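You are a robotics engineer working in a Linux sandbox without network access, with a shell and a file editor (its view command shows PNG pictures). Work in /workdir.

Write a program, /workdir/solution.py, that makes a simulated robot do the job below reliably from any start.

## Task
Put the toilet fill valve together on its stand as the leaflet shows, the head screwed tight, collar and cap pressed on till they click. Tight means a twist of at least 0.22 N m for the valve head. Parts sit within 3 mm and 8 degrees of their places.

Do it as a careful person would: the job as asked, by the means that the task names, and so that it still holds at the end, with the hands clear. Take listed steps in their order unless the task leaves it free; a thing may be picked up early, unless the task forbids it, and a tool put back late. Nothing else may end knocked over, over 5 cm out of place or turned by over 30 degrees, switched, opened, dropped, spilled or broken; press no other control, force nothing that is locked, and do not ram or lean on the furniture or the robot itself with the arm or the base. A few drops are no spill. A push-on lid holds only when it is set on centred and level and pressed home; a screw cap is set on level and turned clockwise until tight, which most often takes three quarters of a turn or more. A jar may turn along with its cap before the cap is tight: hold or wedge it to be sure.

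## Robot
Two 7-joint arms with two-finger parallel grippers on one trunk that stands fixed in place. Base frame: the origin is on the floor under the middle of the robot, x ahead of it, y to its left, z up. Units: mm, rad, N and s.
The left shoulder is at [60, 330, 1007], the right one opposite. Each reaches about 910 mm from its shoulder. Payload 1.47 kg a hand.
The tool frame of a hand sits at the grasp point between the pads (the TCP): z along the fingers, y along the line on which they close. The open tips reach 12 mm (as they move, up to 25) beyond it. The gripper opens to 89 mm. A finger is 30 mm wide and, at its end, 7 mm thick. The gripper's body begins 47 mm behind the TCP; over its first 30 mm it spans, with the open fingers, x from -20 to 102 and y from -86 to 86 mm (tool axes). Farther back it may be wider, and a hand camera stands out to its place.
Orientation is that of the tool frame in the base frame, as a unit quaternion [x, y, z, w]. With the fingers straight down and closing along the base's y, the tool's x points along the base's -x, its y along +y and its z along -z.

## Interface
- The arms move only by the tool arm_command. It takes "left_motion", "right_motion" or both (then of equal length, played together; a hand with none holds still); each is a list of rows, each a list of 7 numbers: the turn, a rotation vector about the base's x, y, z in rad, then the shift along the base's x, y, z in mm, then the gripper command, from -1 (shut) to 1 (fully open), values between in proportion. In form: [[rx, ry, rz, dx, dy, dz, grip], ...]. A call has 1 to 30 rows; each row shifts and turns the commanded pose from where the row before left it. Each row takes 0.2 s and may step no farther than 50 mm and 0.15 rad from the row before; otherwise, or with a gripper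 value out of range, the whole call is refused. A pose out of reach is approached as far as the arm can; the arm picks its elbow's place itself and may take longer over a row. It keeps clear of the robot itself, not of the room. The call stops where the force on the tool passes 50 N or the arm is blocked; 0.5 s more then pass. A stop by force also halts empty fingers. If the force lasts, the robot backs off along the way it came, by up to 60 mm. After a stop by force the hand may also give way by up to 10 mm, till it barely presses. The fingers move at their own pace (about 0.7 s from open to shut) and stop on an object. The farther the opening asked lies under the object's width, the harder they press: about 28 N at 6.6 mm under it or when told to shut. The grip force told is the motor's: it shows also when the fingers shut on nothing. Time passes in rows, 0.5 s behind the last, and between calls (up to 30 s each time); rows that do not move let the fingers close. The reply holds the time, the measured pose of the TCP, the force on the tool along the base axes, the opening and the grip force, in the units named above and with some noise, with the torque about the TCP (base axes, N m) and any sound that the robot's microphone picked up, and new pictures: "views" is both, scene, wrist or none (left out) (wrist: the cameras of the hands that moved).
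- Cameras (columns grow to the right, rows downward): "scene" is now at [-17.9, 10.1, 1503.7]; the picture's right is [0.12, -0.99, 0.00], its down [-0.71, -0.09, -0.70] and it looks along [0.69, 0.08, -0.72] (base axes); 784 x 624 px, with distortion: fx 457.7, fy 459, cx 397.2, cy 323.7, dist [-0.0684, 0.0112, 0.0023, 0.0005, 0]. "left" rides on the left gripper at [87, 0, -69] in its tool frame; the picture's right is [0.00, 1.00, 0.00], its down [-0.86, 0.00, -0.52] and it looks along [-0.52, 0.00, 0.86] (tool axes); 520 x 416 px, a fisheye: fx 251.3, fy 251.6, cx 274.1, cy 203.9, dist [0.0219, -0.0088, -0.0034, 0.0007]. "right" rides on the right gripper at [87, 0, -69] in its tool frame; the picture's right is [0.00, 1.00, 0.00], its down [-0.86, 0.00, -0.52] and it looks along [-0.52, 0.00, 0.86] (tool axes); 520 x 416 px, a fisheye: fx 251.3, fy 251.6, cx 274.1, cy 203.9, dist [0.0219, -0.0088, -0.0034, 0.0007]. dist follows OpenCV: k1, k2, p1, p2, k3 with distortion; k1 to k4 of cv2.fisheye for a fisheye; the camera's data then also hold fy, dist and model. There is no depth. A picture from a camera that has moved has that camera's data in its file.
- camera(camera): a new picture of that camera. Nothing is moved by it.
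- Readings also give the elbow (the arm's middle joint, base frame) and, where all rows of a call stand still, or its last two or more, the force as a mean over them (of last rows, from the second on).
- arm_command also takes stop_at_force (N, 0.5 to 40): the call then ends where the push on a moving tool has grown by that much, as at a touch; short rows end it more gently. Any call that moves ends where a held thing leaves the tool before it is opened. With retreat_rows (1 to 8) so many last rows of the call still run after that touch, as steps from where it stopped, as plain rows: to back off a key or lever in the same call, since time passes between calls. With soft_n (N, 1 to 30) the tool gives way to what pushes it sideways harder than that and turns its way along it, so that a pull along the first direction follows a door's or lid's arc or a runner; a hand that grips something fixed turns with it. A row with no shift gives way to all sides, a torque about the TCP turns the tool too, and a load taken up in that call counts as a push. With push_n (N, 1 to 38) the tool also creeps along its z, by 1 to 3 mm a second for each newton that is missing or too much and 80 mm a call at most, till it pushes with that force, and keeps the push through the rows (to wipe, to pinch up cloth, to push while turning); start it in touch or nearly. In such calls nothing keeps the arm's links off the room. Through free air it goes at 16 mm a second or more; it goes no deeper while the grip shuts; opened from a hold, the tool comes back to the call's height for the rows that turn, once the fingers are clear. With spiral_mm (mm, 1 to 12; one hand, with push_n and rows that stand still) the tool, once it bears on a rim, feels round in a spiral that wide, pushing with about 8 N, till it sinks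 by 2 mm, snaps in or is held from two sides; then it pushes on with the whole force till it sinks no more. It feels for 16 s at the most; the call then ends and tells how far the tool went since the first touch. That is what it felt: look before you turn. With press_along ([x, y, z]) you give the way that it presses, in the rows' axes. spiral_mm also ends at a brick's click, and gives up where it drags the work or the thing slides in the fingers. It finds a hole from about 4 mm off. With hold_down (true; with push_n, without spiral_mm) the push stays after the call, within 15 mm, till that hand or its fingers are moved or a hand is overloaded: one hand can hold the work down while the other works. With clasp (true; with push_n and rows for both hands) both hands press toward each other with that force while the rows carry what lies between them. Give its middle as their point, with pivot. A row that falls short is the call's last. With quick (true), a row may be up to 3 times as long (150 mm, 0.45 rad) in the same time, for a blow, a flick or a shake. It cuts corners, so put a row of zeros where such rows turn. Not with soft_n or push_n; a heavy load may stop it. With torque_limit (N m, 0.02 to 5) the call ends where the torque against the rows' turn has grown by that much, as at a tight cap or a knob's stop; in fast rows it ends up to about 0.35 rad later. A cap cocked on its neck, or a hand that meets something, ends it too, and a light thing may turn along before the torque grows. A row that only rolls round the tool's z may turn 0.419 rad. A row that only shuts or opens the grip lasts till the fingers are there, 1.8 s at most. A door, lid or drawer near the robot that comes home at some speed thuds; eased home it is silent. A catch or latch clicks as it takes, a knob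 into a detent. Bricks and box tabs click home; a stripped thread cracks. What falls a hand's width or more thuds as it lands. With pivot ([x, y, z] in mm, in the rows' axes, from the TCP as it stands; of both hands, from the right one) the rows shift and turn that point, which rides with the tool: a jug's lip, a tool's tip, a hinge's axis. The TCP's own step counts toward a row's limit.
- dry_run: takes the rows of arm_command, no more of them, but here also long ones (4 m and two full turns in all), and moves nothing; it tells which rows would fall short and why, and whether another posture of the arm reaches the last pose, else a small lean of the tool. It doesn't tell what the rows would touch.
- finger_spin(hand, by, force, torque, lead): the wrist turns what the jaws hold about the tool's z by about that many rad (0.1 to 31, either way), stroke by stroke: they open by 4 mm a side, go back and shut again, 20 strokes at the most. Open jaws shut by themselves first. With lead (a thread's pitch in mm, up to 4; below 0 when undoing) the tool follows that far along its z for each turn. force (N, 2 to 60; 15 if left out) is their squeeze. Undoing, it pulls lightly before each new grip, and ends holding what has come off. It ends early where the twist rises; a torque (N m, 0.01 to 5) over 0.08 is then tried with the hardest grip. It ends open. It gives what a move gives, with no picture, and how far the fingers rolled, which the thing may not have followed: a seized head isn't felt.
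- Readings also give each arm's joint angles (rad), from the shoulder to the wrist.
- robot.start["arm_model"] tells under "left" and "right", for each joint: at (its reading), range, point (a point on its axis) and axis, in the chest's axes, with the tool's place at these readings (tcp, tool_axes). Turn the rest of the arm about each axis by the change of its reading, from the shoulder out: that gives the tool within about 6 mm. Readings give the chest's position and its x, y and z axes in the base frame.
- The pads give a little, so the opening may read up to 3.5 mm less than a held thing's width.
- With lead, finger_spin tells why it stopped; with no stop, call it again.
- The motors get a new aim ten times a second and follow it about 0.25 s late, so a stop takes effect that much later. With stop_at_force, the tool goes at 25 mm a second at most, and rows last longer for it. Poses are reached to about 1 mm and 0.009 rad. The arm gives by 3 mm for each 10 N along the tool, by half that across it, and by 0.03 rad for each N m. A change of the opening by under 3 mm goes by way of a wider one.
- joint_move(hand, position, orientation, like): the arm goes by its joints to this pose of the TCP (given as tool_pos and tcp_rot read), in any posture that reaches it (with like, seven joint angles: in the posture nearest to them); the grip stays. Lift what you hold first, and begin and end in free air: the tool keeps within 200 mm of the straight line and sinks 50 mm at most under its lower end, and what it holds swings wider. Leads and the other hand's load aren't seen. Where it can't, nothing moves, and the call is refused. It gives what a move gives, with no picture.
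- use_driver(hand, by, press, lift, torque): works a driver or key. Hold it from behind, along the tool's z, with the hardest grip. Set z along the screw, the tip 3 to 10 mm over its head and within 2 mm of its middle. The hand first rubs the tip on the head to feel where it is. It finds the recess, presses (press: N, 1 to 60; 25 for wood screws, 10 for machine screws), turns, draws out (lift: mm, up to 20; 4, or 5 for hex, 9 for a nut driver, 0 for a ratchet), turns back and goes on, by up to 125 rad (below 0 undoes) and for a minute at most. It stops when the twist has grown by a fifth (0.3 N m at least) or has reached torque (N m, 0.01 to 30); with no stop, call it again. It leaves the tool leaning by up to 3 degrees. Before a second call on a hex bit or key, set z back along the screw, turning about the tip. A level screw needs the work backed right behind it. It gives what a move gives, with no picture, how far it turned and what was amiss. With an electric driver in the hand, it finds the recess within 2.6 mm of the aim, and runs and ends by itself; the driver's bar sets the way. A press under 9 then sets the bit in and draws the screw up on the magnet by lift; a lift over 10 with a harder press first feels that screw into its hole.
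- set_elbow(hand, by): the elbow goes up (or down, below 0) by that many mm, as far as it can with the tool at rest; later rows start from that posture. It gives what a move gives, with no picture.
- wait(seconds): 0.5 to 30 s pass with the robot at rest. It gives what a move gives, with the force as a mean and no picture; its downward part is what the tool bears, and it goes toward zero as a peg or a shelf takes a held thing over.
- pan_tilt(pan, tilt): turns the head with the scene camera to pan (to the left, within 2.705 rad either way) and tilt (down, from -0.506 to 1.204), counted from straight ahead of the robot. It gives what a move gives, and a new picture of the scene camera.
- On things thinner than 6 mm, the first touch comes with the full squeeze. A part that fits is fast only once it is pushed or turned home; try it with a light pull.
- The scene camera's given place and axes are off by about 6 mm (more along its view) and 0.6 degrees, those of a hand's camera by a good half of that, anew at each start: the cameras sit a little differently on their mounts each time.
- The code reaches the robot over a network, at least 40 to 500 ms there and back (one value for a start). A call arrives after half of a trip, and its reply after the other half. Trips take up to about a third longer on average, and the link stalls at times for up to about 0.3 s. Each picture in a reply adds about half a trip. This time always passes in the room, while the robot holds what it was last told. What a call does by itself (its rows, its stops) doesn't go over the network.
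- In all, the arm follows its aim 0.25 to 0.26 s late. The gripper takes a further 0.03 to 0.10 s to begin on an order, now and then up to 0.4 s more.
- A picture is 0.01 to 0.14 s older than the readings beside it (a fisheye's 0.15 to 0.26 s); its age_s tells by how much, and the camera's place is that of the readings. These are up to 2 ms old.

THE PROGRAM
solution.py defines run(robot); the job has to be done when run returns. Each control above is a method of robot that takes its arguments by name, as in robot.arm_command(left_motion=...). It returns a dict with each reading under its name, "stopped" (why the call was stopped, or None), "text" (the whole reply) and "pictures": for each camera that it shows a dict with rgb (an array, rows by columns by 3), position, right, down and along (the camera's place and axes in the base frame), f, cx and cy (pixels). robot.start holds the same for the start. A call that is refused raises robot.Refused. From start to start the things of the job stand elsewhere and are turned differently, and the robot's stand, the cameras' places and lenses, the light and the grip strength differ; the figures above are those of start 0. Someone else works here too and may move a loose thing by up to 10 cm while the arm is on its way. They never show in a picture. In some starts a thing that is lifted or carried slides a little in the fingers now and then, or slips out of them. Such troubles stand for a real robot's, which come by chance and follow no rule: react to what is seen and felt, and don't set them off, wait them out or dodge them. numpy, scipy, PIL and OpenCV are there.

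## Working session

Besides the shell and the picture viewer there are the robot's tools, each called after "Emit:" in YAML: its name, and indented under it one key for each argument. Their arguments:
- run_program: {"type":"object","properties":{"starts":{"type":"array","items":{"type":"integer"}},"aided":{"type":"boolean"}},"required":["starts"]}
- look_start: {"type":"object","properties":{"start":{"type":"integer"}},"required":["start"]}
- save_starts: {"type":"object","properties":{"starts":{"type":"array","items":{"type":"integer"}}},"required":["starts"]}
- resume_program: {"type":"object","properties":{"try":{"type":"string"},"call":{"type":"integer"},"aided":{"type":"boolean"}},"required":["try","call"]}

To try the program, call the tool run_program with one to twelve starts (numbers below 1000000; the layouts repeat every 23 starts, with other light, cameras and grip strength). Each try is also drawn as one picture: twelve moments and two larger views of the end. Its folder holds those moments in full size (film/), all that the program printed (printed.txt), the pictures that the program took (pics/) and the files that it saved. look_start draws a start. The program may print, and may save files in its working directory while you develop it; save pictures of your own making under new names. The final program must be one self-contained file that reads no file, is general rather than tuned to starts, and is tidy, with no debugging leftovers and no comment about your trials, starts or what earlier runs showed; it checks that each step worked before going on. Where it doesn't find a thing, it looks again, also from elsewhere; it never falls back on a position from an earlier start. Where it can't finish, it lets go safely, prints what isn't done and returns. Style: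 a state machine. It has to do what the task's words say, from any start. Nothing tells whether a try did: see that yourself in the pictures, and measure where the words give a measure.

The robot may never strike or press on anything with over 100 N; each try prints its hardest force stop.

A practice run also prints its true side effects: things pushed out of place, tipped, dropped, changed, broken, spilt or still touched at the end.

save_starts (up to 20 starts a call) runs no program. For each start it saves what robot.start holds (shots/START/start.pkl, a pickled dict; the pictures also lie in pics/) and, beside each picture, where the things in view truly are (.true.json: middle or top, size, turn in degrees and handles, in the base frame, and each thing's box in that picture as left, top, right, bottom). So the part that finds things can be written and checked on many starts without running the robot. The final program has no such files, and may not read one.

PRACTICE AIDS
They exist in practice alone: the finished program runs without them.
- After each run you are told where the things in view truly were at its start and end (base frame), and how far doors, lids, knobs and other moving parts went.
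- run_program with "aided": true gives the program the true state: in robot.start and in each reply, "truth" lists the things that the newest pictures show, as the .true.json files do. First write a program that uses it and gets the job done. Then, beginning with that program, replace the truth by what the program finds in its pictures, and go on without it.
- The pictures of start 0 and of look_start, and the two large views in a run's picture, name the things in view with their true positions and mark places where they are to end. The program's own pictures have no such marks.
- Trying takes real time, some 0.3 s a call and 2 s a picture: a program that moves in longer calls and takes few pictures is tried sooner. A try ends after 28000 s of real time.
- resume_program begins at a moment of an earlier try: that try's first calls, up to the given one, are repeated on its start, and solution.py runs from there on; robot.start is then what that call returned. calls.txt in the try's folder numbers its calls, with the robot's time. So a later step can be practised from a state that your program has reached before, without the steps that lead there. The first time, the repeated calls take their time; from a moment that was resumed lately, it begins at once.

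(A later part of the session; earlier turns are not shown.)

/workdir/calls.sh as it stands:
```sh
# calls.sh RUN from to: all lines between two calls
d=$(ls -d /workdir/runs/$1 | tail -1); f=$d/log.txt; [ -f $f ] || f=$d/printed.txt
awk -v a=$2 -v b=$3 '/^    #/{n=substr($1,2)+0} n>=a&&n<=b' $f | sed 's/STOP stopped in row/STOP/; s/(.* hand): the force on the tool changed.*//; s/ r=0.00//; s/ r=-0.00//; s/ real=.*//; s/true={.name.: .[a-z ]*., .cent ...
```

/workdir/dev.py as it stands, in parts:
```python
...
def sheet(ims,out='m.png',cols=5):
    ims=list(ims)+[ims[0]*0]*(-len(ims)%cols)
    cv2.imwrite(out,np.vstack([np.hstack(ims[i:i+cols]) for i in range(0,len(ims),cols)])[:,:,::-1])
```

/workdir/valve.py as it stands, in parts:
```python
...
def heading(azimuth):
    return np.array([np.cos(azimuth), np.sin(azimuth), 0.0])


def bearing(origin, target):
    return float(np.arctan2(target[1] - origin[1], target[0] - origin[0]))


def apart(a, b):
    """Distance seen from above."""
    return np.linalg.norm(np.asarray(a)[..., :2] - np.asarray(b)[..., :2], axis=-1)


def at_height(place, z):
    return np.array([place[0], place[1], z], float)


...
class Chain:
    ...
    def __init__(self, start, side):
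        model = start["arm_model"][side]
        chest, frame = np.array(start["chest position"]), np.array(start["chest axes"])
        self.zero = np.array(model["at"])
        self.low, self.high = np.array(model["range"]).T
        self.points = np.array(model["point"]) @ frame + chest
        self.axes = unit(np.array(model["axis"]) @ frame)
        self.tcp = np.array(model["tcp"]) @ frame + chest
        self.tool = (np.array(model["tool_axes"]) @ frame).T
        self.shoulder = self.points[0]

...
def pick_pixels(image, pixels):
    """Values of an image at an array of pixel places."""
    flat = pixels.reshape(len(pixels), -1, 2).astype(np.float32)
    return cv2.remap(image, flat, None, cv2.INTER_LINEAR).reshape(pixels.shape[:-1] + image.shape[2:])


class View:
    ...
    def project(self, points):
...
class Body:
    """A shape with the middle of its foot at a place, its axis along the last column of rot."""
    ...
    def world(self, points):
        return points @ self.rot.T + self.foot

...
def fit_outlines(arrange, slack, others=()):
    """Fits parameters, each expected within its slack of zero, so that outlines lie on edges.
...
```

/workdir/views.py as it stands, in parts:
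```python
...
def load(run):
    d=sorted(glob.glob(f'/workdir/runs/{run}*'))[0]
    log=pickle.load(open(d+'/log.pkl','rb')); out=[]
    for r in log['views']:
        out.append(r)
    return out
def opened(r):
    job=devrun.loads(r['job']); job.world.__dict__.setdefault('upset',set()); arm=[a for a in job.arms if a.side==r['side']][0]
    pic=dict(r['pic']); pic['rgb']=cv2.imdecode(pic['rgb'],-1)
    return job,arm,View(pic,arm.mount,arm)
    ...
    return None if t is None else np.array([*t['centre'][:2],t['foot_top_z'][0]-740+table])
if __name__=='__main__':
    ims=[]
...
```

```bash
cd /workdir; sh calls.sh 035_start9 915 945 200; echo; sh calls.sh 035_start19 1 2000 170 | awk '/DRILL drop lock/{f=1} f' | head -60
```

```text
 #916 1800 r j d=[0 0 0] p=[762.7, -174.4, 939.3] F=[-0.2, 0.1, 0.8] Tz=-0.01 w=88.7 [0.407, 1.031, -0.005, 0.668, -0.6, 1.45, -1.52]
 #917 1801 r a d=[0. 0. 0.] p=[762.7, -174.4, 939.1] F=[0.07, -0.12, -0.1] Tz=0.0 w=88.7 
 #918 1802 r w d=[0 0 0] p=[762.7, -174.4, 939.2] F=[-0.15, -0.35, -0.1] Tz=0.0 w=88.7 
 observe stand:2.0/1 washer:2.0/1 cup:2.0/1 filter:2.0/0 head:2.0/1 seal*:2.0/6 cap:2.0/1 holder:2.0/1
 plan valve seal right tilt=-0.6 az=1.98->-0.69 cost=4.8+4.9 spot=[726.06 -85.23 739.12]
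== grasp [valve seal] call 919 t=1802
 #920 1807 r a d=[ 0.1 -0.4 0. ] r=-0.02 p=[762.9, -174.5, 939.8] F=[-0.3, -0.1, -0.2] Tz=0.01 w=88.7 
 #921 1808 r a d=[0. 0. 0.] p=[762.9, -174.6, 939.7] F=[-0.31, -0.1, -0.14] Tz=0.02 w=40.9 
 #922 1814 r a d=[ 0. 0. -129.9] p=[762.0, -175.7, 809.8] F=[0.7, 0.5, -0.6] Tz=0.0 w=40.9 5 
 #923 1815 r w d=[0 0 0] p=[762.0, -175.7, 809.5] F=[-0.22, -0.11, -0.01] Tz=0.01 w=40.9 
 observe seal*:2.0/5
 #925 1816 r a d=[-0.1 1. 0. ] p=[761.9, -174.8, 808.4] F=[0.4, 0.9, 0.2] Tz=-0.01 w=40.9 
 #926 1819 r a d=[ 0. 0. -37.] p=[763.0, -174.6, 770.7] F=[-0.5, -0.5, -0.3] Tz=0.02 w=40.9 4 
 #927 1820 r a d=[0. 0. 0.] p=[763.4, -173.4, 772.0] F=[-0.28, 0.0, 0.66] Tz=0.05 w=27.2 
 #928 1822 r a d=[ 0. 0. 50.] p=[762.5, -173.2, 821.0] F=[0.0, 0.4, -0.2] Tz=0.02 w=27.2 
== set_down [valve seal] call 928 t=1822
 REFUSED joint_move it found no way there; nothing moved
 #930 1824 r a d=[ 0. 0. 186.9] p=[762.2, -172.5, 960.8] F=[1.2, -0.6, 0.0] Tz=0.0 w=27.2 
 #931 1830 r a d=[-51. 100.8 -0. ] r=-2.07 p=[710.7, -72.6, 959.5] F=[-0.3, 0.2, 0.4] Tz=0.03 w=27.2 
 #932 1836 r a d=[ -0. 0. -146.1] p=[711.6, -72.4, 814.4] F=[0.2, -0.4, 0.0] Tz=-0.05 w=27.2 6 
 #933 1838 r a d=[ -0. 0. -34.1] p=[711.1, -73.5, 780.8] F=[-0.1, 0.0, 0.0] Tz=-0.03 w=27.2 6 
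 #934 1839 r w d=[0 0 0] p=[711.1, -73.6, 781.0] F=[-0.19, -0.28, -0.04] Tz=-0.01 w=27.2 
 [truth] moved valve seal [761.0, -169.0, 749.0] -> [729.0, -88.0, 783.0] tilt 38
 observe stand:2.0/1 washer:2.0/1 cup:2.0/1 filter*:2.0/2 head*:2.0/1 cap:2.0/1 holder:2.0/1
 #936 1843 r a d=[0. 0. 5.4] p=[711.0, -73.8, 784.6] F=[-0.2, 0.3, 0.1] Tz=-0.03 w=27.2 4 
 #937 1846 r a d=[ 0. 0. -18.] p=[711.9, -72.0, 767.7] F=[-0.7, 0.5, 2.7] Tz=-0.02 w=27.2 4 
 #938 1847 r a d=[ 0.3 1.2 -48.6] p=[711.6, -71.1, 768.1] F=[-1.2, 0.2, -0.4] Tz=0.09 w=27.2 STOP 2 (right hand): the force on the tool passed its limit 
 #939 1848 r a d=[0. 0. 0.] p=[712.0, -71.5, 767.4] F=[-0.04, 0.16, 0.57] Tz=0.03 w=40.6 
 #940 1850 r a d=[ 0. 0. 70.] p=[712.5, -70.9, 836.0] F=[-1.0, -0.2, -0.4] Tz=-0.03 w=40.6 
 #941 1851 r w d=[0 0 0] p=[712.8, -71.5, 835.9] F=[0.02, 0.22, 0.02] Tz=0.0 w=40.6 
 [truth] moved valve seal [729.0, -88.0, 783.0] -> [722.0, -80.0, 749.0] tilt 0
 observe seal*:2.0/1
== choose [valve seal] call 942 t=1851
 plan valve seal right tilt=0.6 az=0.36->0.54 cost=0.8+0.5 spot=None
== approach [valve seal] call 942 t=1851
 #943 1856 r a d=[ 0. 0. 171.] p=[712.7, -70.4, 1007.5] F=[0.1, -0.6, -0.1] Tz=0.02 w=40.6 
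 #944 1858 r j d=[0 0 0] p=[721.4, -80.6, 1009.0] F=[-0.1, 0.2, 0.5] Tz=-0.01 w=40.6 [0.379, 0.408, -0.021, 1.632, 0.019, 0.504, -0.014]
 #945 1862 r a d=[ 0. 0. -70.] p=[720.3, -79.9, 938.5] F=[-1.0, 0.5, 0.2] Tz=-0.01 w=40.6 6 
```

```bash
cd /workdir; sh calls.sh 035_start19 1 2000 170 | awk '/choose .lock/{f=1} f' | grep -v "w d=\[0 0 0\]" | head -60;  sh calls.sh 035_start7 1 2000 170 | awk '/DRILL drop lock/{f=1} f' | grep -v "w d=\[0 0 0\]" | head -50
```

```text
== choose [lock collar] call 559 t=1190
 plan lock collar right tilt=0.45 az=0.29->-0.73 cost=0.8+0.7 spot=[ 370.69 -610.14 737.04]
== approach [lock collar] call 559 t=1190
 #560 1203 r a d=[ 0. 0. 137.5] p=[462.0, -547.5, 977.2] F=[0.3, -0.3, -0.5] Tz=0.01 w=60.5 
 #561 1205 r j d=[0 0 0] p=[678.1, -145.0, 976.6] F=[0.7, 0.3, -0.8] Tz=0.03 w=60.5 [0.278, 0.291, 0.014, 1.81, -0.009, 0.59, 0.003]
 #562 1208 r a d=[ 0. 0. -40.] p=[677.1, -145.3, 936.6] F=[0.6, -0.5, -0.4] Tz=0.02 w=60.5 6 
 #563 1209 r a d=[0. 0. 0.] p=[677.2, -145.3, 936.9] F=[-0.13, -0.29, -0.04] Tz=0.01 w=88.9 
 observe stand:2.0/1 washer:2.0/5 collar*:2.0/2 cup*:2.0/3 filter:2.0/3 head:2.0/1 seal:2.0/5 cap:2.0/1 holder:2.0/3
 plan lock collar right tilt=0.45 az=0.29->-0.70 cost=-0.1+0.7 spot=[ 390.69 -610.14 737.04]
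== grasp [lock collar] call 565 t=1210
 #566 1221 r a d=[-0.6 -1.4 0. ] p=[676.3, -146.3, 937.1] F=[-0.5, -0.2, 0.3] Tz=0.02 w=88.9 
 #567 1223 r a d=[0. 0. 0.] p=[676.3, -146.2, 937.2] F=[0.07, -0.24, 0.21] Tz=-0.02 w=52.8 
 #568 1229 r a d=[ 0. 0. -131.3] p=[677.5, -146.8, 805.0] F=[0.6, -0.8, 0.3] Tz=0.0 w=52.8 5 
 observe collar*:2.0/2
 #571 1232 r a d=[-0.7 -0.5 0. ] p=[676.3, -147.0, 805.0] F=[0.7, 0.4, 0.7] Tz=-0.03 w=52.8 
 #572 1235 r a d=[ 0. 0. -37.] p=[676.3, -147.2, 767.6] F=[0.2, -0.8, -1.0] Tz=-0.03 w=52.8 4 
 #573 1236 r a d=[0. 0. 0.] p=[676.7, -147.3, 768.6] F=[-0.18, -0.13, 1.94] Tz=-0.01 w=39.7 
 #574 1238 r a d=[ 0. 0. 50.] p=[675.9, -147.4, 817.0] F=[0.4, 0.0, -0.2] Tz=0.04 w=39.7 
== set_down [lock collar] call 574 t=1238
 #575 1241 r a d=[ 0. 0. 128.3] p=[676.6, -147.4, 946.2] F=[0.3, 0.4, 0.5] Tz=-0.03 w=39.7 
 #576 1243 r j d=[0 0 0] p=[390.0, -610.7, 946.2] F=[-0.6, -1.2, -0.1] Tz=-0.01 w=38.9 [-0.705, -0.354, 0.002, 2.635, 0.009, 0.412, -0.01]
 #577 1249 r a d=[ 0. 0. -119.3] p=[391.2, -610.0, 826.9] F=[0.1, -0.3, 0.5] Tz=0.02 w=38.9 6 
 observe stand*:2.0/4 washer:2.0/5 cup:2.0/3 filter:2.0/3 head*:2.0/1 seal*:2.0/6 cap*:2.0/1 holder:2.0/3
 #580 1256 r a d=[ 0. 0. -42.] p=[390.2, -609.5, 792.2] F=[0.9, -0.1, -0.7] Tz=-0.01 w=0.0 4 STOP 9 (right hand): the held thing left the tool; the comma 
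Setback: the lock collar is not in the fingers as it should be.
== recover [lock collar] call 580 t=1256
 #582 1258 r a d=[0. 0. 0.] p=[390.4, -609.6, 792.4] F=[0.09, -0.06, 0.05] Tz=-0.01 w=0.0 
 #583 1259 r a d=[0. 0. 0.] p=[390.4, -609.6, 792.4] F=[-0.08, 0.43, -0.14] Tz=-0.01 w=53.4 
 #584 1264 r a d=[ 0. 0. 184.6] p=[390.3, -609.3, 977.0] F=[-0.8, -0.8, -0.1] Tz=0.02 w=53.4 
== review [lock collar] call 584 t=1264
 #585 1266 r j d=[0 0 0] p=[469.8, -417.6, 976.6] F=[-0.5, 1.0, 0.2] Tz=-0.02 w=53.4 [-0.202, -0.335, -0.009, 3.054, 0.0, -0.681, -0.003]
 #586 1268 r a d=[ 0. 0. -28.2] p=[469.8, -417.2, 948.4] F=[0.9, -0.7, 0.0] Tz=0.0 w=53.4 6 
 #587 1270 r a d=[0. 0. 0.] p=[469.8, -417.2, 948.3] F=[0.19, 0.12, 0.08] Tz=0.01 w=88.7 
 observe stand*:2.0/1
== inspect [lock collar] call 589 t=1271
 height_on_stand lock collar 149.2262282417208 stand err=[ 1. -0.8 -2.5] tilt=0 true=[390.0, -610.0, 748.0] tilt 0
== regrip [lock collar] call 591 t=1273
 #592 1275 r j d=[0 0 0] p=[566.1, -442.3, 992.0] F=[-0.5, -0.4, 0.1] Tz=0.0 w=88.7 [-0.201, -0.061, -0.019, 2.712, -0.005, -0.607, 0.005]
 #593 1277 r a d=[0. 0. 0.] p=[566.1, -442.3, 992.1] F=[0.17, -0.1, 0.14] Tz=-0.02 w=52.9 
 #594 1278 r a d=[0. 0. 0.] p=[566.1, -442.3, 992.1] F=[0.01, -0.03, -0.11] Tz=0.01 w=52.9 
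 #595 1282 r a d=[ 0. 0. -78.] p=[565.8, -442.0, 914.3] F=[-0.4, -0.1, -0.4] Tz=0.03 w=52.9 4 
 #596 1283 r a d=[ 0.6 -0.2 -0.9] p=[566.7, -442.5, 913.1] F=[0.1, 0.0, -0.1] Tz=-0.01 w=52.9 
 #597 1285 r a d=[0. 0. 0.] p=[566.7, -441.8, 913.4] F=[0.27, 0.88, 0.15] Tz=-0.03 w=23.5 
Setback: the fingers have not shut on the lock collar as they should.
== recover [lock collar] call 597 t=1285
 #599 1287 r a d=[0. 0. 0.] p=[566.7, -441.9, 913.4] F=[0.83, 2.63, 0.41] Tz=0.12 w=23.5 
 #600 1288 r a d=[0. 0. 0.] p=[566.8, -442.7, 913.3] F=[-0.06, 0.59, -0.12] Tz=0.0 w=37.7 
 #601 1290 r a d=[ 0. 0. 63.6] p=[566.4, -442.4, 976.6] F=[0.7, 0.0, 0.4] Tz=-0.01 w=37.7 
== review [lock collar] call 601 t=1290
 #602 1292 r j d=[0 0 0] p=[468.2, -420.6, 948.5] F=[0.0, 0.5, 0.3] Tz=0.01 w=37.7 [-0.199, -0.173, -0.026, 3.056, -0.009, -0.838, 0.002]
 #603 1293 r a d=[0. 0. 0.] p=[468.3, -420.6, 948.5] F=[0.11, 0.08, 0.23] Tz=0.01 w=88.7 
 observe stand*:2.0/2
== inspect [lock collar] call 605 t=1295
 height_on_stand lock collar 149.37808388445708 stand err=[ 1.3 -0.6 -2.5] tilt=0 true=[390.0, -610.0, 748.0] tilt 0
== regrip [lock collar] call 607 t=1297
 #608 1299 r j d=[0 0 0] p=[567.3, -441.8, 991.8] F=[1.0, 0.0, 0.7] Tz=-0.01 w=88.7 [-0.194, -0.058, -0.028, 2.709, -0.01, -0.606, 0.009]
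 #609 1300 r a d=[0. 0. 0.] p=[566.8, -441.8, 991.7] F=[-0.08, 0.22, -0.15] Tz=0.06 w=53.0 
 #610 1301 r a d=[0. 0. 0.] p=[566.8, -441.8, 991.7] F=[0.33, -0.1, 0.1] Tz=0.0 w=53.0 
 #611 1306 r a d=[ 0. 0. -77.9] p=[566.6, -441.6, 913.9] F=[-0.2, -0.2, 0.3] Tz=-0.03 w=53.0 4 
 #612 1308 r a d=[0. 0. 0.] p=[566.5, -441.7, 913.7] F=[0.08, 0.06, 0.29] Tz=0.07 w=23.5 
DRILL drop lock collar [603.4 102.6 950.3] stand [705.07 74.03 738.85]
 #311 578 r a d=[0. 0. 0.] p=[603.6, 102.2, 951.2] F=[-0.18, -0.02, -0.06] Tz=-0.02 w=47.6 heard: thud 
 #312 580 r a d=[0. 0. 0.] p=[603.6, 102.2, 951.1] F=[0.13, 0.24, -0.06] Tz=0.0 w=0.0 
Setback: the lock collar is not in the fingers as it should be.
== recover [lock collar] call 312 t=580
 #314 582 r a d=[0. 0. 0.] p=[603.6, 102.2, 951.1] F=[0.08, 0.24, -0.03] Tz=0.02 w=0.0 
 #315 583 r a d=[0. 0. 0.] p=[603.6, 102.2, 951.1] F=[-0.01, 0.01, 0.11] Tz=0.0 w=53.6 
 #316 585 r a d=[ 0. 0. 27.7] p=[604.2, 102.6, 978.8] F=[-0.4, 0.5, -1.1] Tz=0.01 w=53.6 
== review [lock collar] call 316 t=585
 #317 586 r j d=[0 0 0] p=[610.8, 14.2, 950.7] F=[-0.5, -0.2, -0.3] Tz=0.0 w=53.6 [0.557, 0.394, -0.002, 2.239, -0.01, -0.592, 0.012]
 #318 587 r a d=[0. 0. 0.] p=[610.9, 14.4, 950.6] F=[0.22, 0.01, -0.14] Tz=0.02 w=88.8 
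 [truth] moved lock collar [549.0, 117.0, 748.0] -> [611.0, 87.0, 752.0] tilt 14
 observe stand*:2.0/1
== inspect [lock collar] call 320 t=588
 height_on_stand lock collar 148.8440534159476 stand err=[ 0.7 0.6 -0.7] tilt=0 true=[611.0, 87.0, 752.0] tilt 14
== regrip [lock collar] call 322 t=590
 #323 592 r j d=[0 0 0] p=[694.9, 68.3, 993.7] F=[-1.2, -0.8, 1.0] Tz=-0.01 w=88.8 [0.557, 0.557, 0.003, 1.805, -0.005, -0.318, 0.007]
 #324 594 r a d=[0. 0. 0.] p=[694.8, 68.2, 993.7] F=[0.24, -0.05, 0.1] Tz=0.0 w=52.8 
 #325 595 r a d=[0. 0. 0.] p=[694.8, 68.2, 993.7] F=[-0.18, -0.19, 0.08] Tz=0.07 w=52.8 
 #326 599 r a d=[ 0. 0. -78.4] p=[695.3, 68.0, 916.1] F=[-0.1, -0.3, -0.2] Tz=0.01 w=52.8 4 
 #327 600 r a d=[-0.3 0.3 -1.2] p=[694.9, 69.1, 914.9] F=[0.2, 0.0, 0.3] Tz=0.0 w=52.8 
 #328 602 r a d=[0. 0. 0.] p=[695.2, 68.6, 915.1] F=[0.06, -0.33, -0.17] Tz=-0.19 w=23.8 
Setback: the fingers have not shut on the lock collar as they should.
== recover [lock collar] call 328 t=602
 #330 604 r a d=[0. 0. 0.] p=[695.2, 68.7, 915.1] F=[0.93, -1.03, -0.41] Tz=-0.06 w=23.8 
 #331 605 r a d=[0. 0. 0.] p=[695.2, 68.8, 915.2] F=[0.26, -0.57, 0.06] Tz=-0.01 w=37.7 
 #332 607 r a d=[ 0. 0. 63.7] p=[695.1, 68.8, 978.5] F=[0.1, -0.4, -0.1] Tz=0.03 w=37.7 
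== review [lock collar] call 332 t=607
 #333 609 r j d=[0 0 0] p=[610.0, 14.8, 950.4] F=[1.1, 0.0, -0.5] Tz=-0.02 w=37.7 [0.56, 0.394, 0.002, 2.241, 0.007, -0.593, -0.002]
 #334 610 r a d=[0. 0. 0.] p=[610.2, 15.2, 950.3] F=[-0.18, 0.03, -0.22] Tz=-0.05 w=88.6 
 observe stand*:2.0/1
== inspect [lock collar] call 336 t=611
 height_on_stand lock collar 148.97867568636175 stand err=[ 0.6 0.6 -0.7] tilt=0 true=[611.0, 87.0, 752.0] tilt 14
== regrip [lock collar] call 338 t=613
 #339 615 r j d=[0 0 0] p=[694.9, 68.1, 994.4] F=[0.9, 0.1, -0.4] Tz=-0.01 w=88.6 [0.56, 0.555, 0.002, 1.806, 0.012, -0.316, -0.009]
 #340 616 r a d=[0. 0. 0.] p=[694.7, 68.1, 994.4] F=[-0.13, 0.22, 0.08] Tz=0.02 w=52.8 
 #341 617 r a d=[0. 0. 0.] p=[694.7, 68.1, 994.4] F=[0.03, -0.15, 0.19] Tz=0.04 w=52.8 
 #342 622 r a d=[ 0. 0. -78.3] p=[695.3, 67.8, 914.9] F=[0.2, -1.1, 0.3] Tz=-0.02 w=52.8 4 
 #343 623 r a d=[0. 0. 0.] p=[694.9, 68.5, 915.5] F=[-0.27, 0.51, 0.1] Tz=-0.16 w=23.6 
Setback: the fingers have not shut on the lock collar as they should.
== recover [lock collar] call 343 t=623
 #345 626 r a d=[0. 0. 0.] p=[694.9, 68.5, 915.5] F=[-0.93, 1.14, -0.07] Tz=0.13 w=23.6 
 #346 627 r a d=[0. 0. 0.] p=[695.1, 68.4, 915.7] F=[-0.36, 0.36, -0.18] Tz=0.02 w=38.0 
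 #347 629 r a d=[ 0. 0. 63.3] p=[695.5, 68.1, 979.4] F=[0.5, -0.2, 0.8] Tz=0.01 w=38.0 
== review [lock collar] call 347 t=629
 #348 630 r j d=[0 0 0] p=[610.2, 14.9, 951.2] F=[0.7, 0.1, -0.4] Tz=-0.01 w=38.0 [0.555, 0.394, 0.01, 2.239, 0.016, -0.592, -0.012]
 #349 632 r a d=[0. 0. 0.] p=[610.4, 15.2, 951.1] F=[-0.05, 0.27, -0.02] Tz=0.02 w=88.6 
 observe stand*:2.0/1
== inspect [lock collar] call 351 t=633
 height_on_stand lock collar 149.16195652160798 stand err=[ 0.7 0.6 -0.7] tilt=0 true=[611.0, 87.0, 752.0] tilt 14
```

```bash
cd /workdir; sh calls.sh 035_start1 1 2000 170 | awk '/DRILL drop lock/{f=1} f' | grep -v "w d=\[0 0 0\]" | head -50;  sh calls.sh 035_start16 1 2000 170 | awk '/DRILL drop lock/{f=1} f' | grep -v "w d=\[0 0 0\]\|^ #" | head -50
```

```text
DRILL drop lock collar [632.8 -74.2 950.4] stand [ 722.89 -127.8 738.73]
 #754 1664 r a d=[0. 0. 0.] p=[633.0, -73.8, 951.0] F=[-0.03, -0.15, -0.1] Tz=0.01 w=46.0 heard: thud 
 #755 1666 r a d=[0. 0. 0.] p=[632.9, -73.8, 950.9] F=[-0.08, -0.23, 0.01] Tz=0.0 w=0.0 
Setback: the lock collar is not in the fingers as it should be.
== recover [lock collar] call 755 t=1666
 #757 1668 r a d=[0. 0. 0.] p=[633.0, -73.9, 950.9] F=[0.2, 0.16, -0.02] Tz=-0.02 w=0.0 
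 #758 1669 r a d=[0. 0. 0.] p=[632.9, -73.8, 950.9] F=[0.07, 0.04, 0.03] Tz=0.01 w=52.7 
 #759 1671 r a d=[ 0. 0. 27.8] p=[633.3, -73.9, 978.4] F=[-0.6, -0.5, -0.5] Tz=0.0 w=52.7 
== review [lock collar] call 759 t=1671
 #760 1673 r j d=[0 0 0] p=[615.7, -159.9, 950.8] F=[-0.5, -0.2, -0.4] Tz=-0.01 w=52.7 [0.342, 0.241, -0.049, 2.496, -0.007, -0.695, 0.014]
 #761 1675 r a d=[0. 0. 0.] p=[616.0, -160.4, 950.9] F=[0.26, -0.23, 0.05] Tz=-0.02 w=88.6 
 [truth] moved lock collar [599.0, 214.0, 748.0] -> [644.0, -69.0, 760.0] tilt 90
 observe stand*:2.0/0
== inspect [lock collar] call 763 t=1676
 height_on_stand lock collar None stand err=[ 0.1 -0.4 -0.8] tilt=0 true=[644.0, -69.0, 760.0] tilt 90
 observe stand*:2.0/0 washer*:2.0/3 collar*:0.4/142 cup:2.0/0 filter*:0.2/645 head*:2.0/1 seal:2.0/1 cap:2.0/1 holder*:2.0/1
== choose [lock collar] call 765 t=1679
== search [lock collar] call 765 t=1679
 #766 1703 r j d=[0 0 0] p=[479.6, -318.4, 1257.6] F=[-0.2, 0.1, 0.1] Tz=-0.02 w=88.6 [0.044, -0.546, -0.012, 1.95, -0.003, 1.136, 0.002]
 observe stand:2.0/0 washer:2.0/3 collar:0.4/142 cup:2.0/0 filter:0.2/645 head:2.0/1 seal:2.0/1 cap:2.0/1 holder:2.0/1
 #768 1719 l a d=[0. 0. 0.] p=[472.3, 249.9, 1256.4] F=[-0.05, -0.24, -0.07] Tz=0.01 w=88.8 
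 #769 1721 l j d=[0 0 0] p=[590.5, 228.3, 1007.8] F=[-0.8, -0.1, -0.2] Tz=0.03 w=88.8 [0.202, -0.15, -0.014, 2.477, -0.012, 0.019, 0.009]
 observe stand*:2.0/1 washer*:2.0/1 collar:0.3/172 cup*:2.0/1 filter:0.2/645 head*:2.0/2 seal*:2.0/1 cap:2.0/1 holder*:2.0/1
 #772 1742 l j d=[0 0 0] p=[570.5, -22.6, 1008.6] F=[0.4, 0.3, -0.3] Tz=-0.07 w=88.8 [0.602, 0.099, 0.0, 2.189, -0.017, 0.052, 0.012]
 observe stand*:2.0/1 washer*:2.0/1 collar*:1.0/155 cup*:2.0/1 filter:0.2/0 head*:2.0/0 seal*:2.0/0 cap*:2.0/1 holder*:2.0/2
 #775 1759 r a d=[0. 0. 0.] p=[480.1, -318.1, 1257.2] F=[0.3, 0.06, -0.32] Tz=0.0 w=88.6 
 #776 1761 l j d=[0 0 0] p=[472.5, 250.8, 1257.5] F=[0.4, 0.2, 0.2] Tz=-0.01 w=88.8 [0.187, -0.546, 0.002, 1.95, 0.002, 1.134, 0.0]
 #777 1763 r j d=[0 0 0] p=[539.4, -316.7, 1008.5] F=[-0.3, -0.4, 0.5] Tz=0.0 w=88.6 [0.028, -0.367, -0.003, 2.674, -0.019, 0.033, 0.019]
 observe stand*:2.0/0 washer*:2.0/3 collar:1.0/155 cup*:2.0/0 filter:- head*:2.0/1 seal*:2.0/1 cap*:2.0/1 holder*:2.0/3
 #780 1779 r j d=[0 0 0] p=[609.5, -162.5, 1009.0] F=[1.1, 0.3, -0.3] Tz=0.0 w=88.6 [0.239, -0.042, 0.056, 2.36, -0.005, 0.023, 0.009]
 observe stand*:2.0/0 washer*:2.0/2 collar:1.0/155 cup*:2.0/0 filter*:0.5/543 head*:2.0/1 seal*:2.0/2 cap*:2.0/1 holder*:2.0/1
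== choose [lock collar] call 782 t=1780
 plan lock collar left tilt=0.85 az=-1.22->-0.39 cost=8.0+2.4 spot=[749.43 46.37 738.73]
== approach [lock collar] call 782 t=1780
 #783 1798 r j d=[0 0 0] p=[480.1, -318.4, 1256.5] F=[-0.6, 0.1, -0.9] Tz=0.02 w=88.6 [0.03, -0.545, -0.003, 1.951, 0.002, 1.134, -0.005]
 #784 1801 l j d=[0 0 0] p=[785.0, -3.5, 948.2] F=[0.2, -0.1, 0.6] Tz=0.02 w=88.8 [0.288, 0.923, 0.009, 0.986, 0.897, 0.867, -1.407]
 #785 1802 l a d=[ 0. 0. -10.] p=[784.8, -3.5, 938.3] F=[-0.6, -0.4, -0.2] Tz=-0.03 w=88.8 6 
 #786 1803 l a d=[0. 0. 0.] p=[784.9, -3.5, 938.7] F=[-0.1, -0.36, 0.1] Tz=0.03 w=88.8 
 observe stand*:2.0/1 washer:2.0/2 collar*:1.0/155 cup:2.0/0 filter:0.5/543 head*:2.0/1 seal*:2.0/1 cap*:2.0/2 holder*:2.0/2
 plan lock collar left tilt=0.85 az=-1.22->-0.39 cost=6.7+2.4 spot=[748.04 46.37 738.73]
== grasp [lock collar] call 788 t=1805
 #789 1818 l a d=[0. 0. 0.] p=[784.9, -3.6, 938.7] F=[-0.13, 0.04, 0.17] Tz=0.02 w=88.8 
 #790 1819 l a d=[0. 0. 0.] p=[784.9, -3.5, 938.7] F=[0.03, 0.06, -0.06] Tz=0.01 w=56.0 
 #791 1825 l a d=[ 0. 0. -125.6] p=[785.5, -3.2, 813.4] F=[-0.8, 0.4, 0.6] Tz=-0.01 w=56.0 5 
 observe collar:1.0/155
== choose [lock collar] call 793 t=1826
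== search [lock collar] call 793 t=1826
 #794 1832 l a d=[ 0. 0. 105.6] p=[784.8, -4.1, 919.4] F=[0.2, 0.4, -0.2] Tz=0.0 w=56.1 
 #795 1834 l j d=[0 0 0] p=[476.9, 279.9, 1257.1] F=[0.4, 0.3, -0.6] Tz=-0.01 w=56.1 [0.117, -0.548, 0.002, 1.955, -0.002, 1.131, 0.003]
 observe stand:2.0/1 washer:2.0/2 collar:0.3/183 cup:2.0/0 filter:0.5/543 head:2.0/1 seal:2.0/1 cap:2.0/2 holder:2.0/2
DRILL drop lock collar [624. -46. 950.1] stand [700.91 -32.19 738.74]
Setback: the lock collar is not in the fingers as it should be.
== recover [lock collar] call 412 t=836
== review [lock collar] call 416 t=840
 [truth] moved lock collar [671.0, 186.0, 748.0] -> [615.0, -61.0, 748.0] tilt 0
 observe stand*:2.0/1
== inspect [lock collar] call 421 t=849
 height_on_stand lock collar None stand err=[-0.8 -0.2 -0.8] tilt=0 true=[615.0, -61.0, 748.0] tilt 0
 observe stand*:2.0/1 washer*:2.0/2 collar*:0.8/1 cup*:2.0/2 filter:2.0/2 head:2.0/1 seal*:2.0/1 cap*:2.0/2 holder:2.0/1
== choose [lock collar] call 423 t=851
 plan lock collar right tilt=1.1 az=0.00->0.44 cost=4.2+0.0 spot=None
== approach [lock collar] call 423 t=851
 observe stand*:2.0/1 washer*:2.0/2 collar*:1.3/1 cup:2.0/2 filter:2.0/2 head*:2.0/1 seal:2.0/1 cap*:2.0/1 holder:2.0/1
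 plan lock collar right tilt=-0.3 az=3.33->0.32 cost=3.9+2.6 spot=[ 660.02 -129.66 738.74]
== approach [lock collar] call 428 t=868
 observe stand*:2.0/1 washer*:2.0/5 collar*:2.0/1 cup*:2.0/1 filter*:2.0/0 head*:2.0/1 seal*:2.0/1 cap*:2.0/0 holder*:2.0/1
 plan lock collar right tilt=-0.3 az=3.33->0.32 cost=3.4+2.7 spot=[ 660.02 -129.66 738.74]
== grasp [lock collar] call 434 t=889
 observe collar*:2.0/1
== set_down [lock collar] call 444 t=922
 REFUSED joint_move it found no way there; nothing moved
 observe stand*:2.0/1 washer*:2.0/3 cup*:2.0/2 filter:2.0/0 head*:2.0/0 seal*:2.0/2 cap*:2.0/3 holder:2.0/1
 observe collar*:1.5/1
== choose [lock collar] call 459 t=961
 plan lock collar right tilt=0.0 az=0.32->0.32 cost=1.0+3.7 spot=[ 660.02 -129.66 738.74]
== approach [lock collar] call 459 t=961
 observe stand*:2.0/1 washer:2.0/3 collar*:1.5/1 cup:2.0/2 filter*:2.0/2 head*:2.0/1 seal*:2.0/2 cap*:2.0/2 holder*:2.0/2
 plan lock collar right tilt=0.0 az=0.32->0.06 cost=0.5+3.5 spot=[ 660.02 -129.66 738.74]
== grasp [lock collar] call 465 t=979
 observe collar:1.5/1
== choose [lock collar] call 470 t=1000
== search [lock collar] call 470 t=1000
 observe stand:2.0/1 washer:2.0/3 collar:0.3/203 cup:2.0/2 filter:2.0/2 head:2.0/1 seal:2.0/2 cap:2.0/2 holder:2.0/2
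 observe stand*:2.0/1 washer*:2.0/4 collar:0.3/203 cup*:2.0/1 filter*:2.0/1 head*:2.0/1 seal*:2.0/1 cap*:2.0/1 holder*:2.0/0
 observe stand*:2.0/0 washer*:2.0/1 collar*:0.9/211 cup*:2.0/1 filter*:2.0/1 head*:2.0/1 seal*:2.0/1 cap*:2.0/1 holder*:2.0/1
 observe stand*:2.0/2 washer*:2.0/1 collar*:0.5/188 cup*:2.0/3 filter:2.0/1 head*:2.0/2 seal*:2.0/2 cap*:2.0/4 holder:2.0/1
 observe stand*:2.0/1 washer*:2.0/0 collar:0.5/188 cup*:2.0/2 filter*:2.0/2 head*:2.0/1 seal*:2.0/1 cap*:2.0/2 holder*:2.0/2
== choose [lock collar] call 488 t=1065
 plan lock collar left tilt=-0.6 az=1.43->-0.78 cost=20.2+1.2 spot=[660.02 170.34 738.74]
== approach [lock collar] call 488 t=1065
 observe stand*:2.0/2 washer*:2.0/4 collar:0.5/188 cup*:2.0/0 filter*:2.0/2 head*:2.0/2 seal:2.0/1 cap*:2.0/2 holder*:2.0/1
== choose [lock collar] call 493 t=1087
== search [lock collar] call 493 t=1087
 observe stand:2.0/2 washer:2.0/4 collar:0.6/211 cup:2.0/0 filter:2.0/2 head:2.0/2 seal:2.0/1 cap:2.0/2 holder:2.0/1
 observe stand*:2.0/0 washer*:2.0/2 collar:0.6/211 cup*:2.0/1 filter*:2.0/1 head*:2.0/1 seal*:2.0/1 cap*:2.0/0 holder*:2.0/1
 observe stand*:2.0/0 washer*:2.0/1 collar:0.6/211 cup*:2.0/2 filter*:2.0/0 head*:2.0/1 seal*:2.0/1 cap*:2.0/1 holder*:2.0/1
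 observe stand*:2.0/1 washer*:2.0/1 collar:0.6/211 cup:2.0/2 filter*:2.0/0 head*:2.0/1 seal*:2.0/2 cap*:2.0/3 holder*:2.0/2
 observe stand*:2.0/1 washer*:2.0/1 collar*:1.1/210 cup*:2.0/2 filter*:2.0/2 head*:2.0/1 seal*:2.0/1 cap*:2.0/1 holder*:2.0/13
== choose [lock collar] call 510 t=1160
 plan lock collar left tilt=0.85 az=-1.18->-0.26 cost=8.3+2.7 spot=[660.02 170.34 738.74]
```

```bash
cd /workdir; export OMP_NUM_THREADS=1; cat > crops.py <<'E'
from views import *
def items(runs):
    for run in runs:
        for r in load(run):
            for k in PARTS:
                t=r['truth'].get(k.name)
                if t is None or t['centre'][2]<700 or t['centre'][2]>776: continue
                yield run,r,k,t
def crop(view,c,R=45,size=250):
    p=view.project(np.array(c,float)[None])[0]; r=R*250/np.linalg.norm(view.place-c); s=size/2/r
    im=cv2.warpAffine(view.image,np.array([[s,0,size/2-s*p[0]],[0,s,size/2-s*p[1]]]),(size,size),flags=cv2.INTER_CUBIC)
    return np.clip((np.clip(im,0,255)/255.)**0.8*255,0,255).astype(np.uint8)
if __name__=='__main__':
    name,tilts,dmax,per=sys.argv[1],sys.argv[2].split(','),float(sys.argv[3]),int(sys.argv[4]); ims=[]; cnt={}
    for run,r,k,t in items(sys.argv[5:]):
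        if k.name.split()[-1]!=name or str(t['tilt']) not in tilts: continue
        d=np.linalg.norm(np.array(r['pic']['position'])-t['centre'])
        key=(run,t['tilt'],d<190)
        if d>dmax or cnt.get(key,0)>=per: continue
        job,arm,view=opened(r)
        if pick_pixels(view.free,view.project(np.array([t['centre']],float)))[0]<1: continue
        cnt[key]=cnt.get(key,0)+1
        im=crop(view,t['centre'],k.shape.radius+16); cv2.putText(im,f"{run[4:]} {r['n']} t{t['tilt']} d{d:.0f}",(3,14),0,0.45,(255,255,0),1); ims.append((t['tilt'],im))
    sheet([i for _,i in sorted(ims,key=lambda x:x[0])][:30],cols=6)
E
python3 crops.py cup 0,180 290 1 035_start4 035_start9 035_start13 035_start16
```

```text
(no output)
```

View /workdir/m.png

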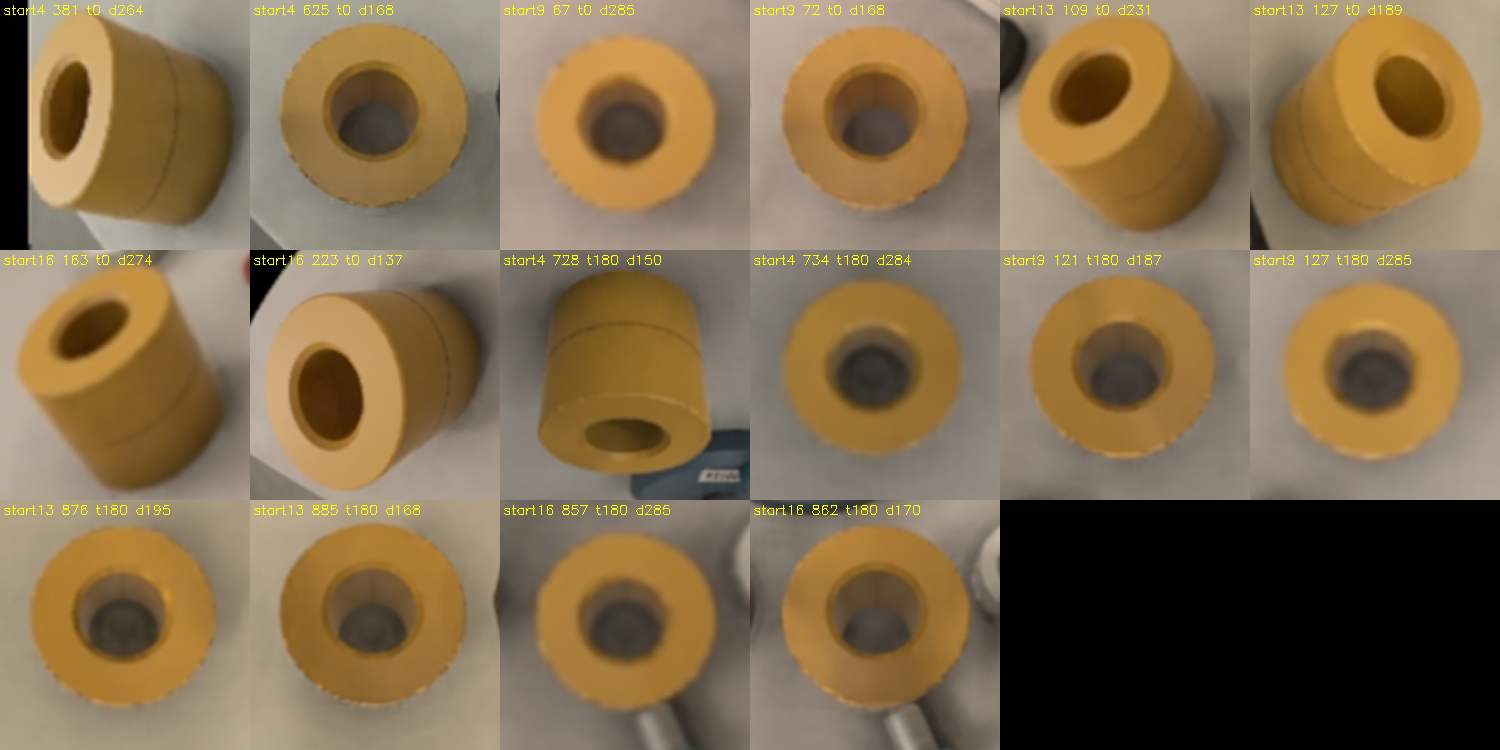

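```bash
cd /workdir; export OMP_NUM_THREADS=1; cat > t.py <<'E'
from crops import *
n={}
for run,r,k,t in items(['035_start4','035_start9','035_start13','035_start16']):
    if k is not CUP or t['tilt'] not in(0,180): continue
    eye=np.array(r['pic']['position']); c=np.array(t['centre']); d=np.linalg.norm(eye-c)
    if d>260 or apart(eye,c)<0.45*d or n.get((run,t['tilt']),0)>2: continue
    job,arm,view=opened(r)
    if not arm.calibrated: continue
    foot=at_height(c,job.world.table)
    v,s=fit_outlines(lambda v:[(view,[Body(CUP.shape,foot+v)])],[3,3,1]); foot=foot+v
    if s<0.6: continue
    az=bearing(foot,view.place); hs=np.arange(18,32,0.1)
    P=np.array([[foot+heading(az+a)*27.4+UP*h for a in np.linspace(-.6,.6,25)] for h in hs]); px=view.project(P)
    if pick_pixels(view.free,px).min()<1: continue
    g=pick_pixels(view.image,px).mean((1,2)); g=g-np.polyval(np.polyfit(hs,g,1),hs); n[(run,t['tilt'])]=n.get((run,t['tilt']),0)+1
    print(run,r['n'],t['tilt'],f"d{d:.0f} support {s:.2f} seam {hs[g.argmin()]:.1f} depth {g.min():.1f} dz {v[2]:.1f}")
E
python3 t.py; python3 crops.py collar 0,180,90 300 1 035_start1 035_start5 035_start9 035_start16 035_start13
```

```text
035_start4 728 180 d150 support 0.79 seam 24.3 depth -8.7 dz 0.6
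035_start9 192 180 d221 support 0.95 seam 24.5 depth -3.8 dz -1.0
035_start9 229 180 d254 support 0.93 seam 24.5 depth -2.7 dz -1.3
035_start9 236 180 d259 support 0.96 seam 24.5 depth -2.8 dz -1.4
035_start13 109 0 d231 support 0.96 seam 24.4 depth -2.7 dz -0.3
035_start13 116 0 d239 support 0.96 seam 24.5 depth -2.9 dz -0.5
035_start13 127 0 d189 support 0.99 seam 24.9 depth -4.5 dz 0.3
035_start16 205 0 d213 support 0.99 seam 24.8 depth -1.6 dz -1.0
035_start16 212 0 d223 support 0.96 seam 24.8 depth -2.2 dz -1.0
035_start16 223 0 d137 support 0.77 seam 24.7 depth -5.6 dz 0.4
035_start16 913 180 d137 support 0.81 seam 24.4 depth -5.3 dz 0.7
```

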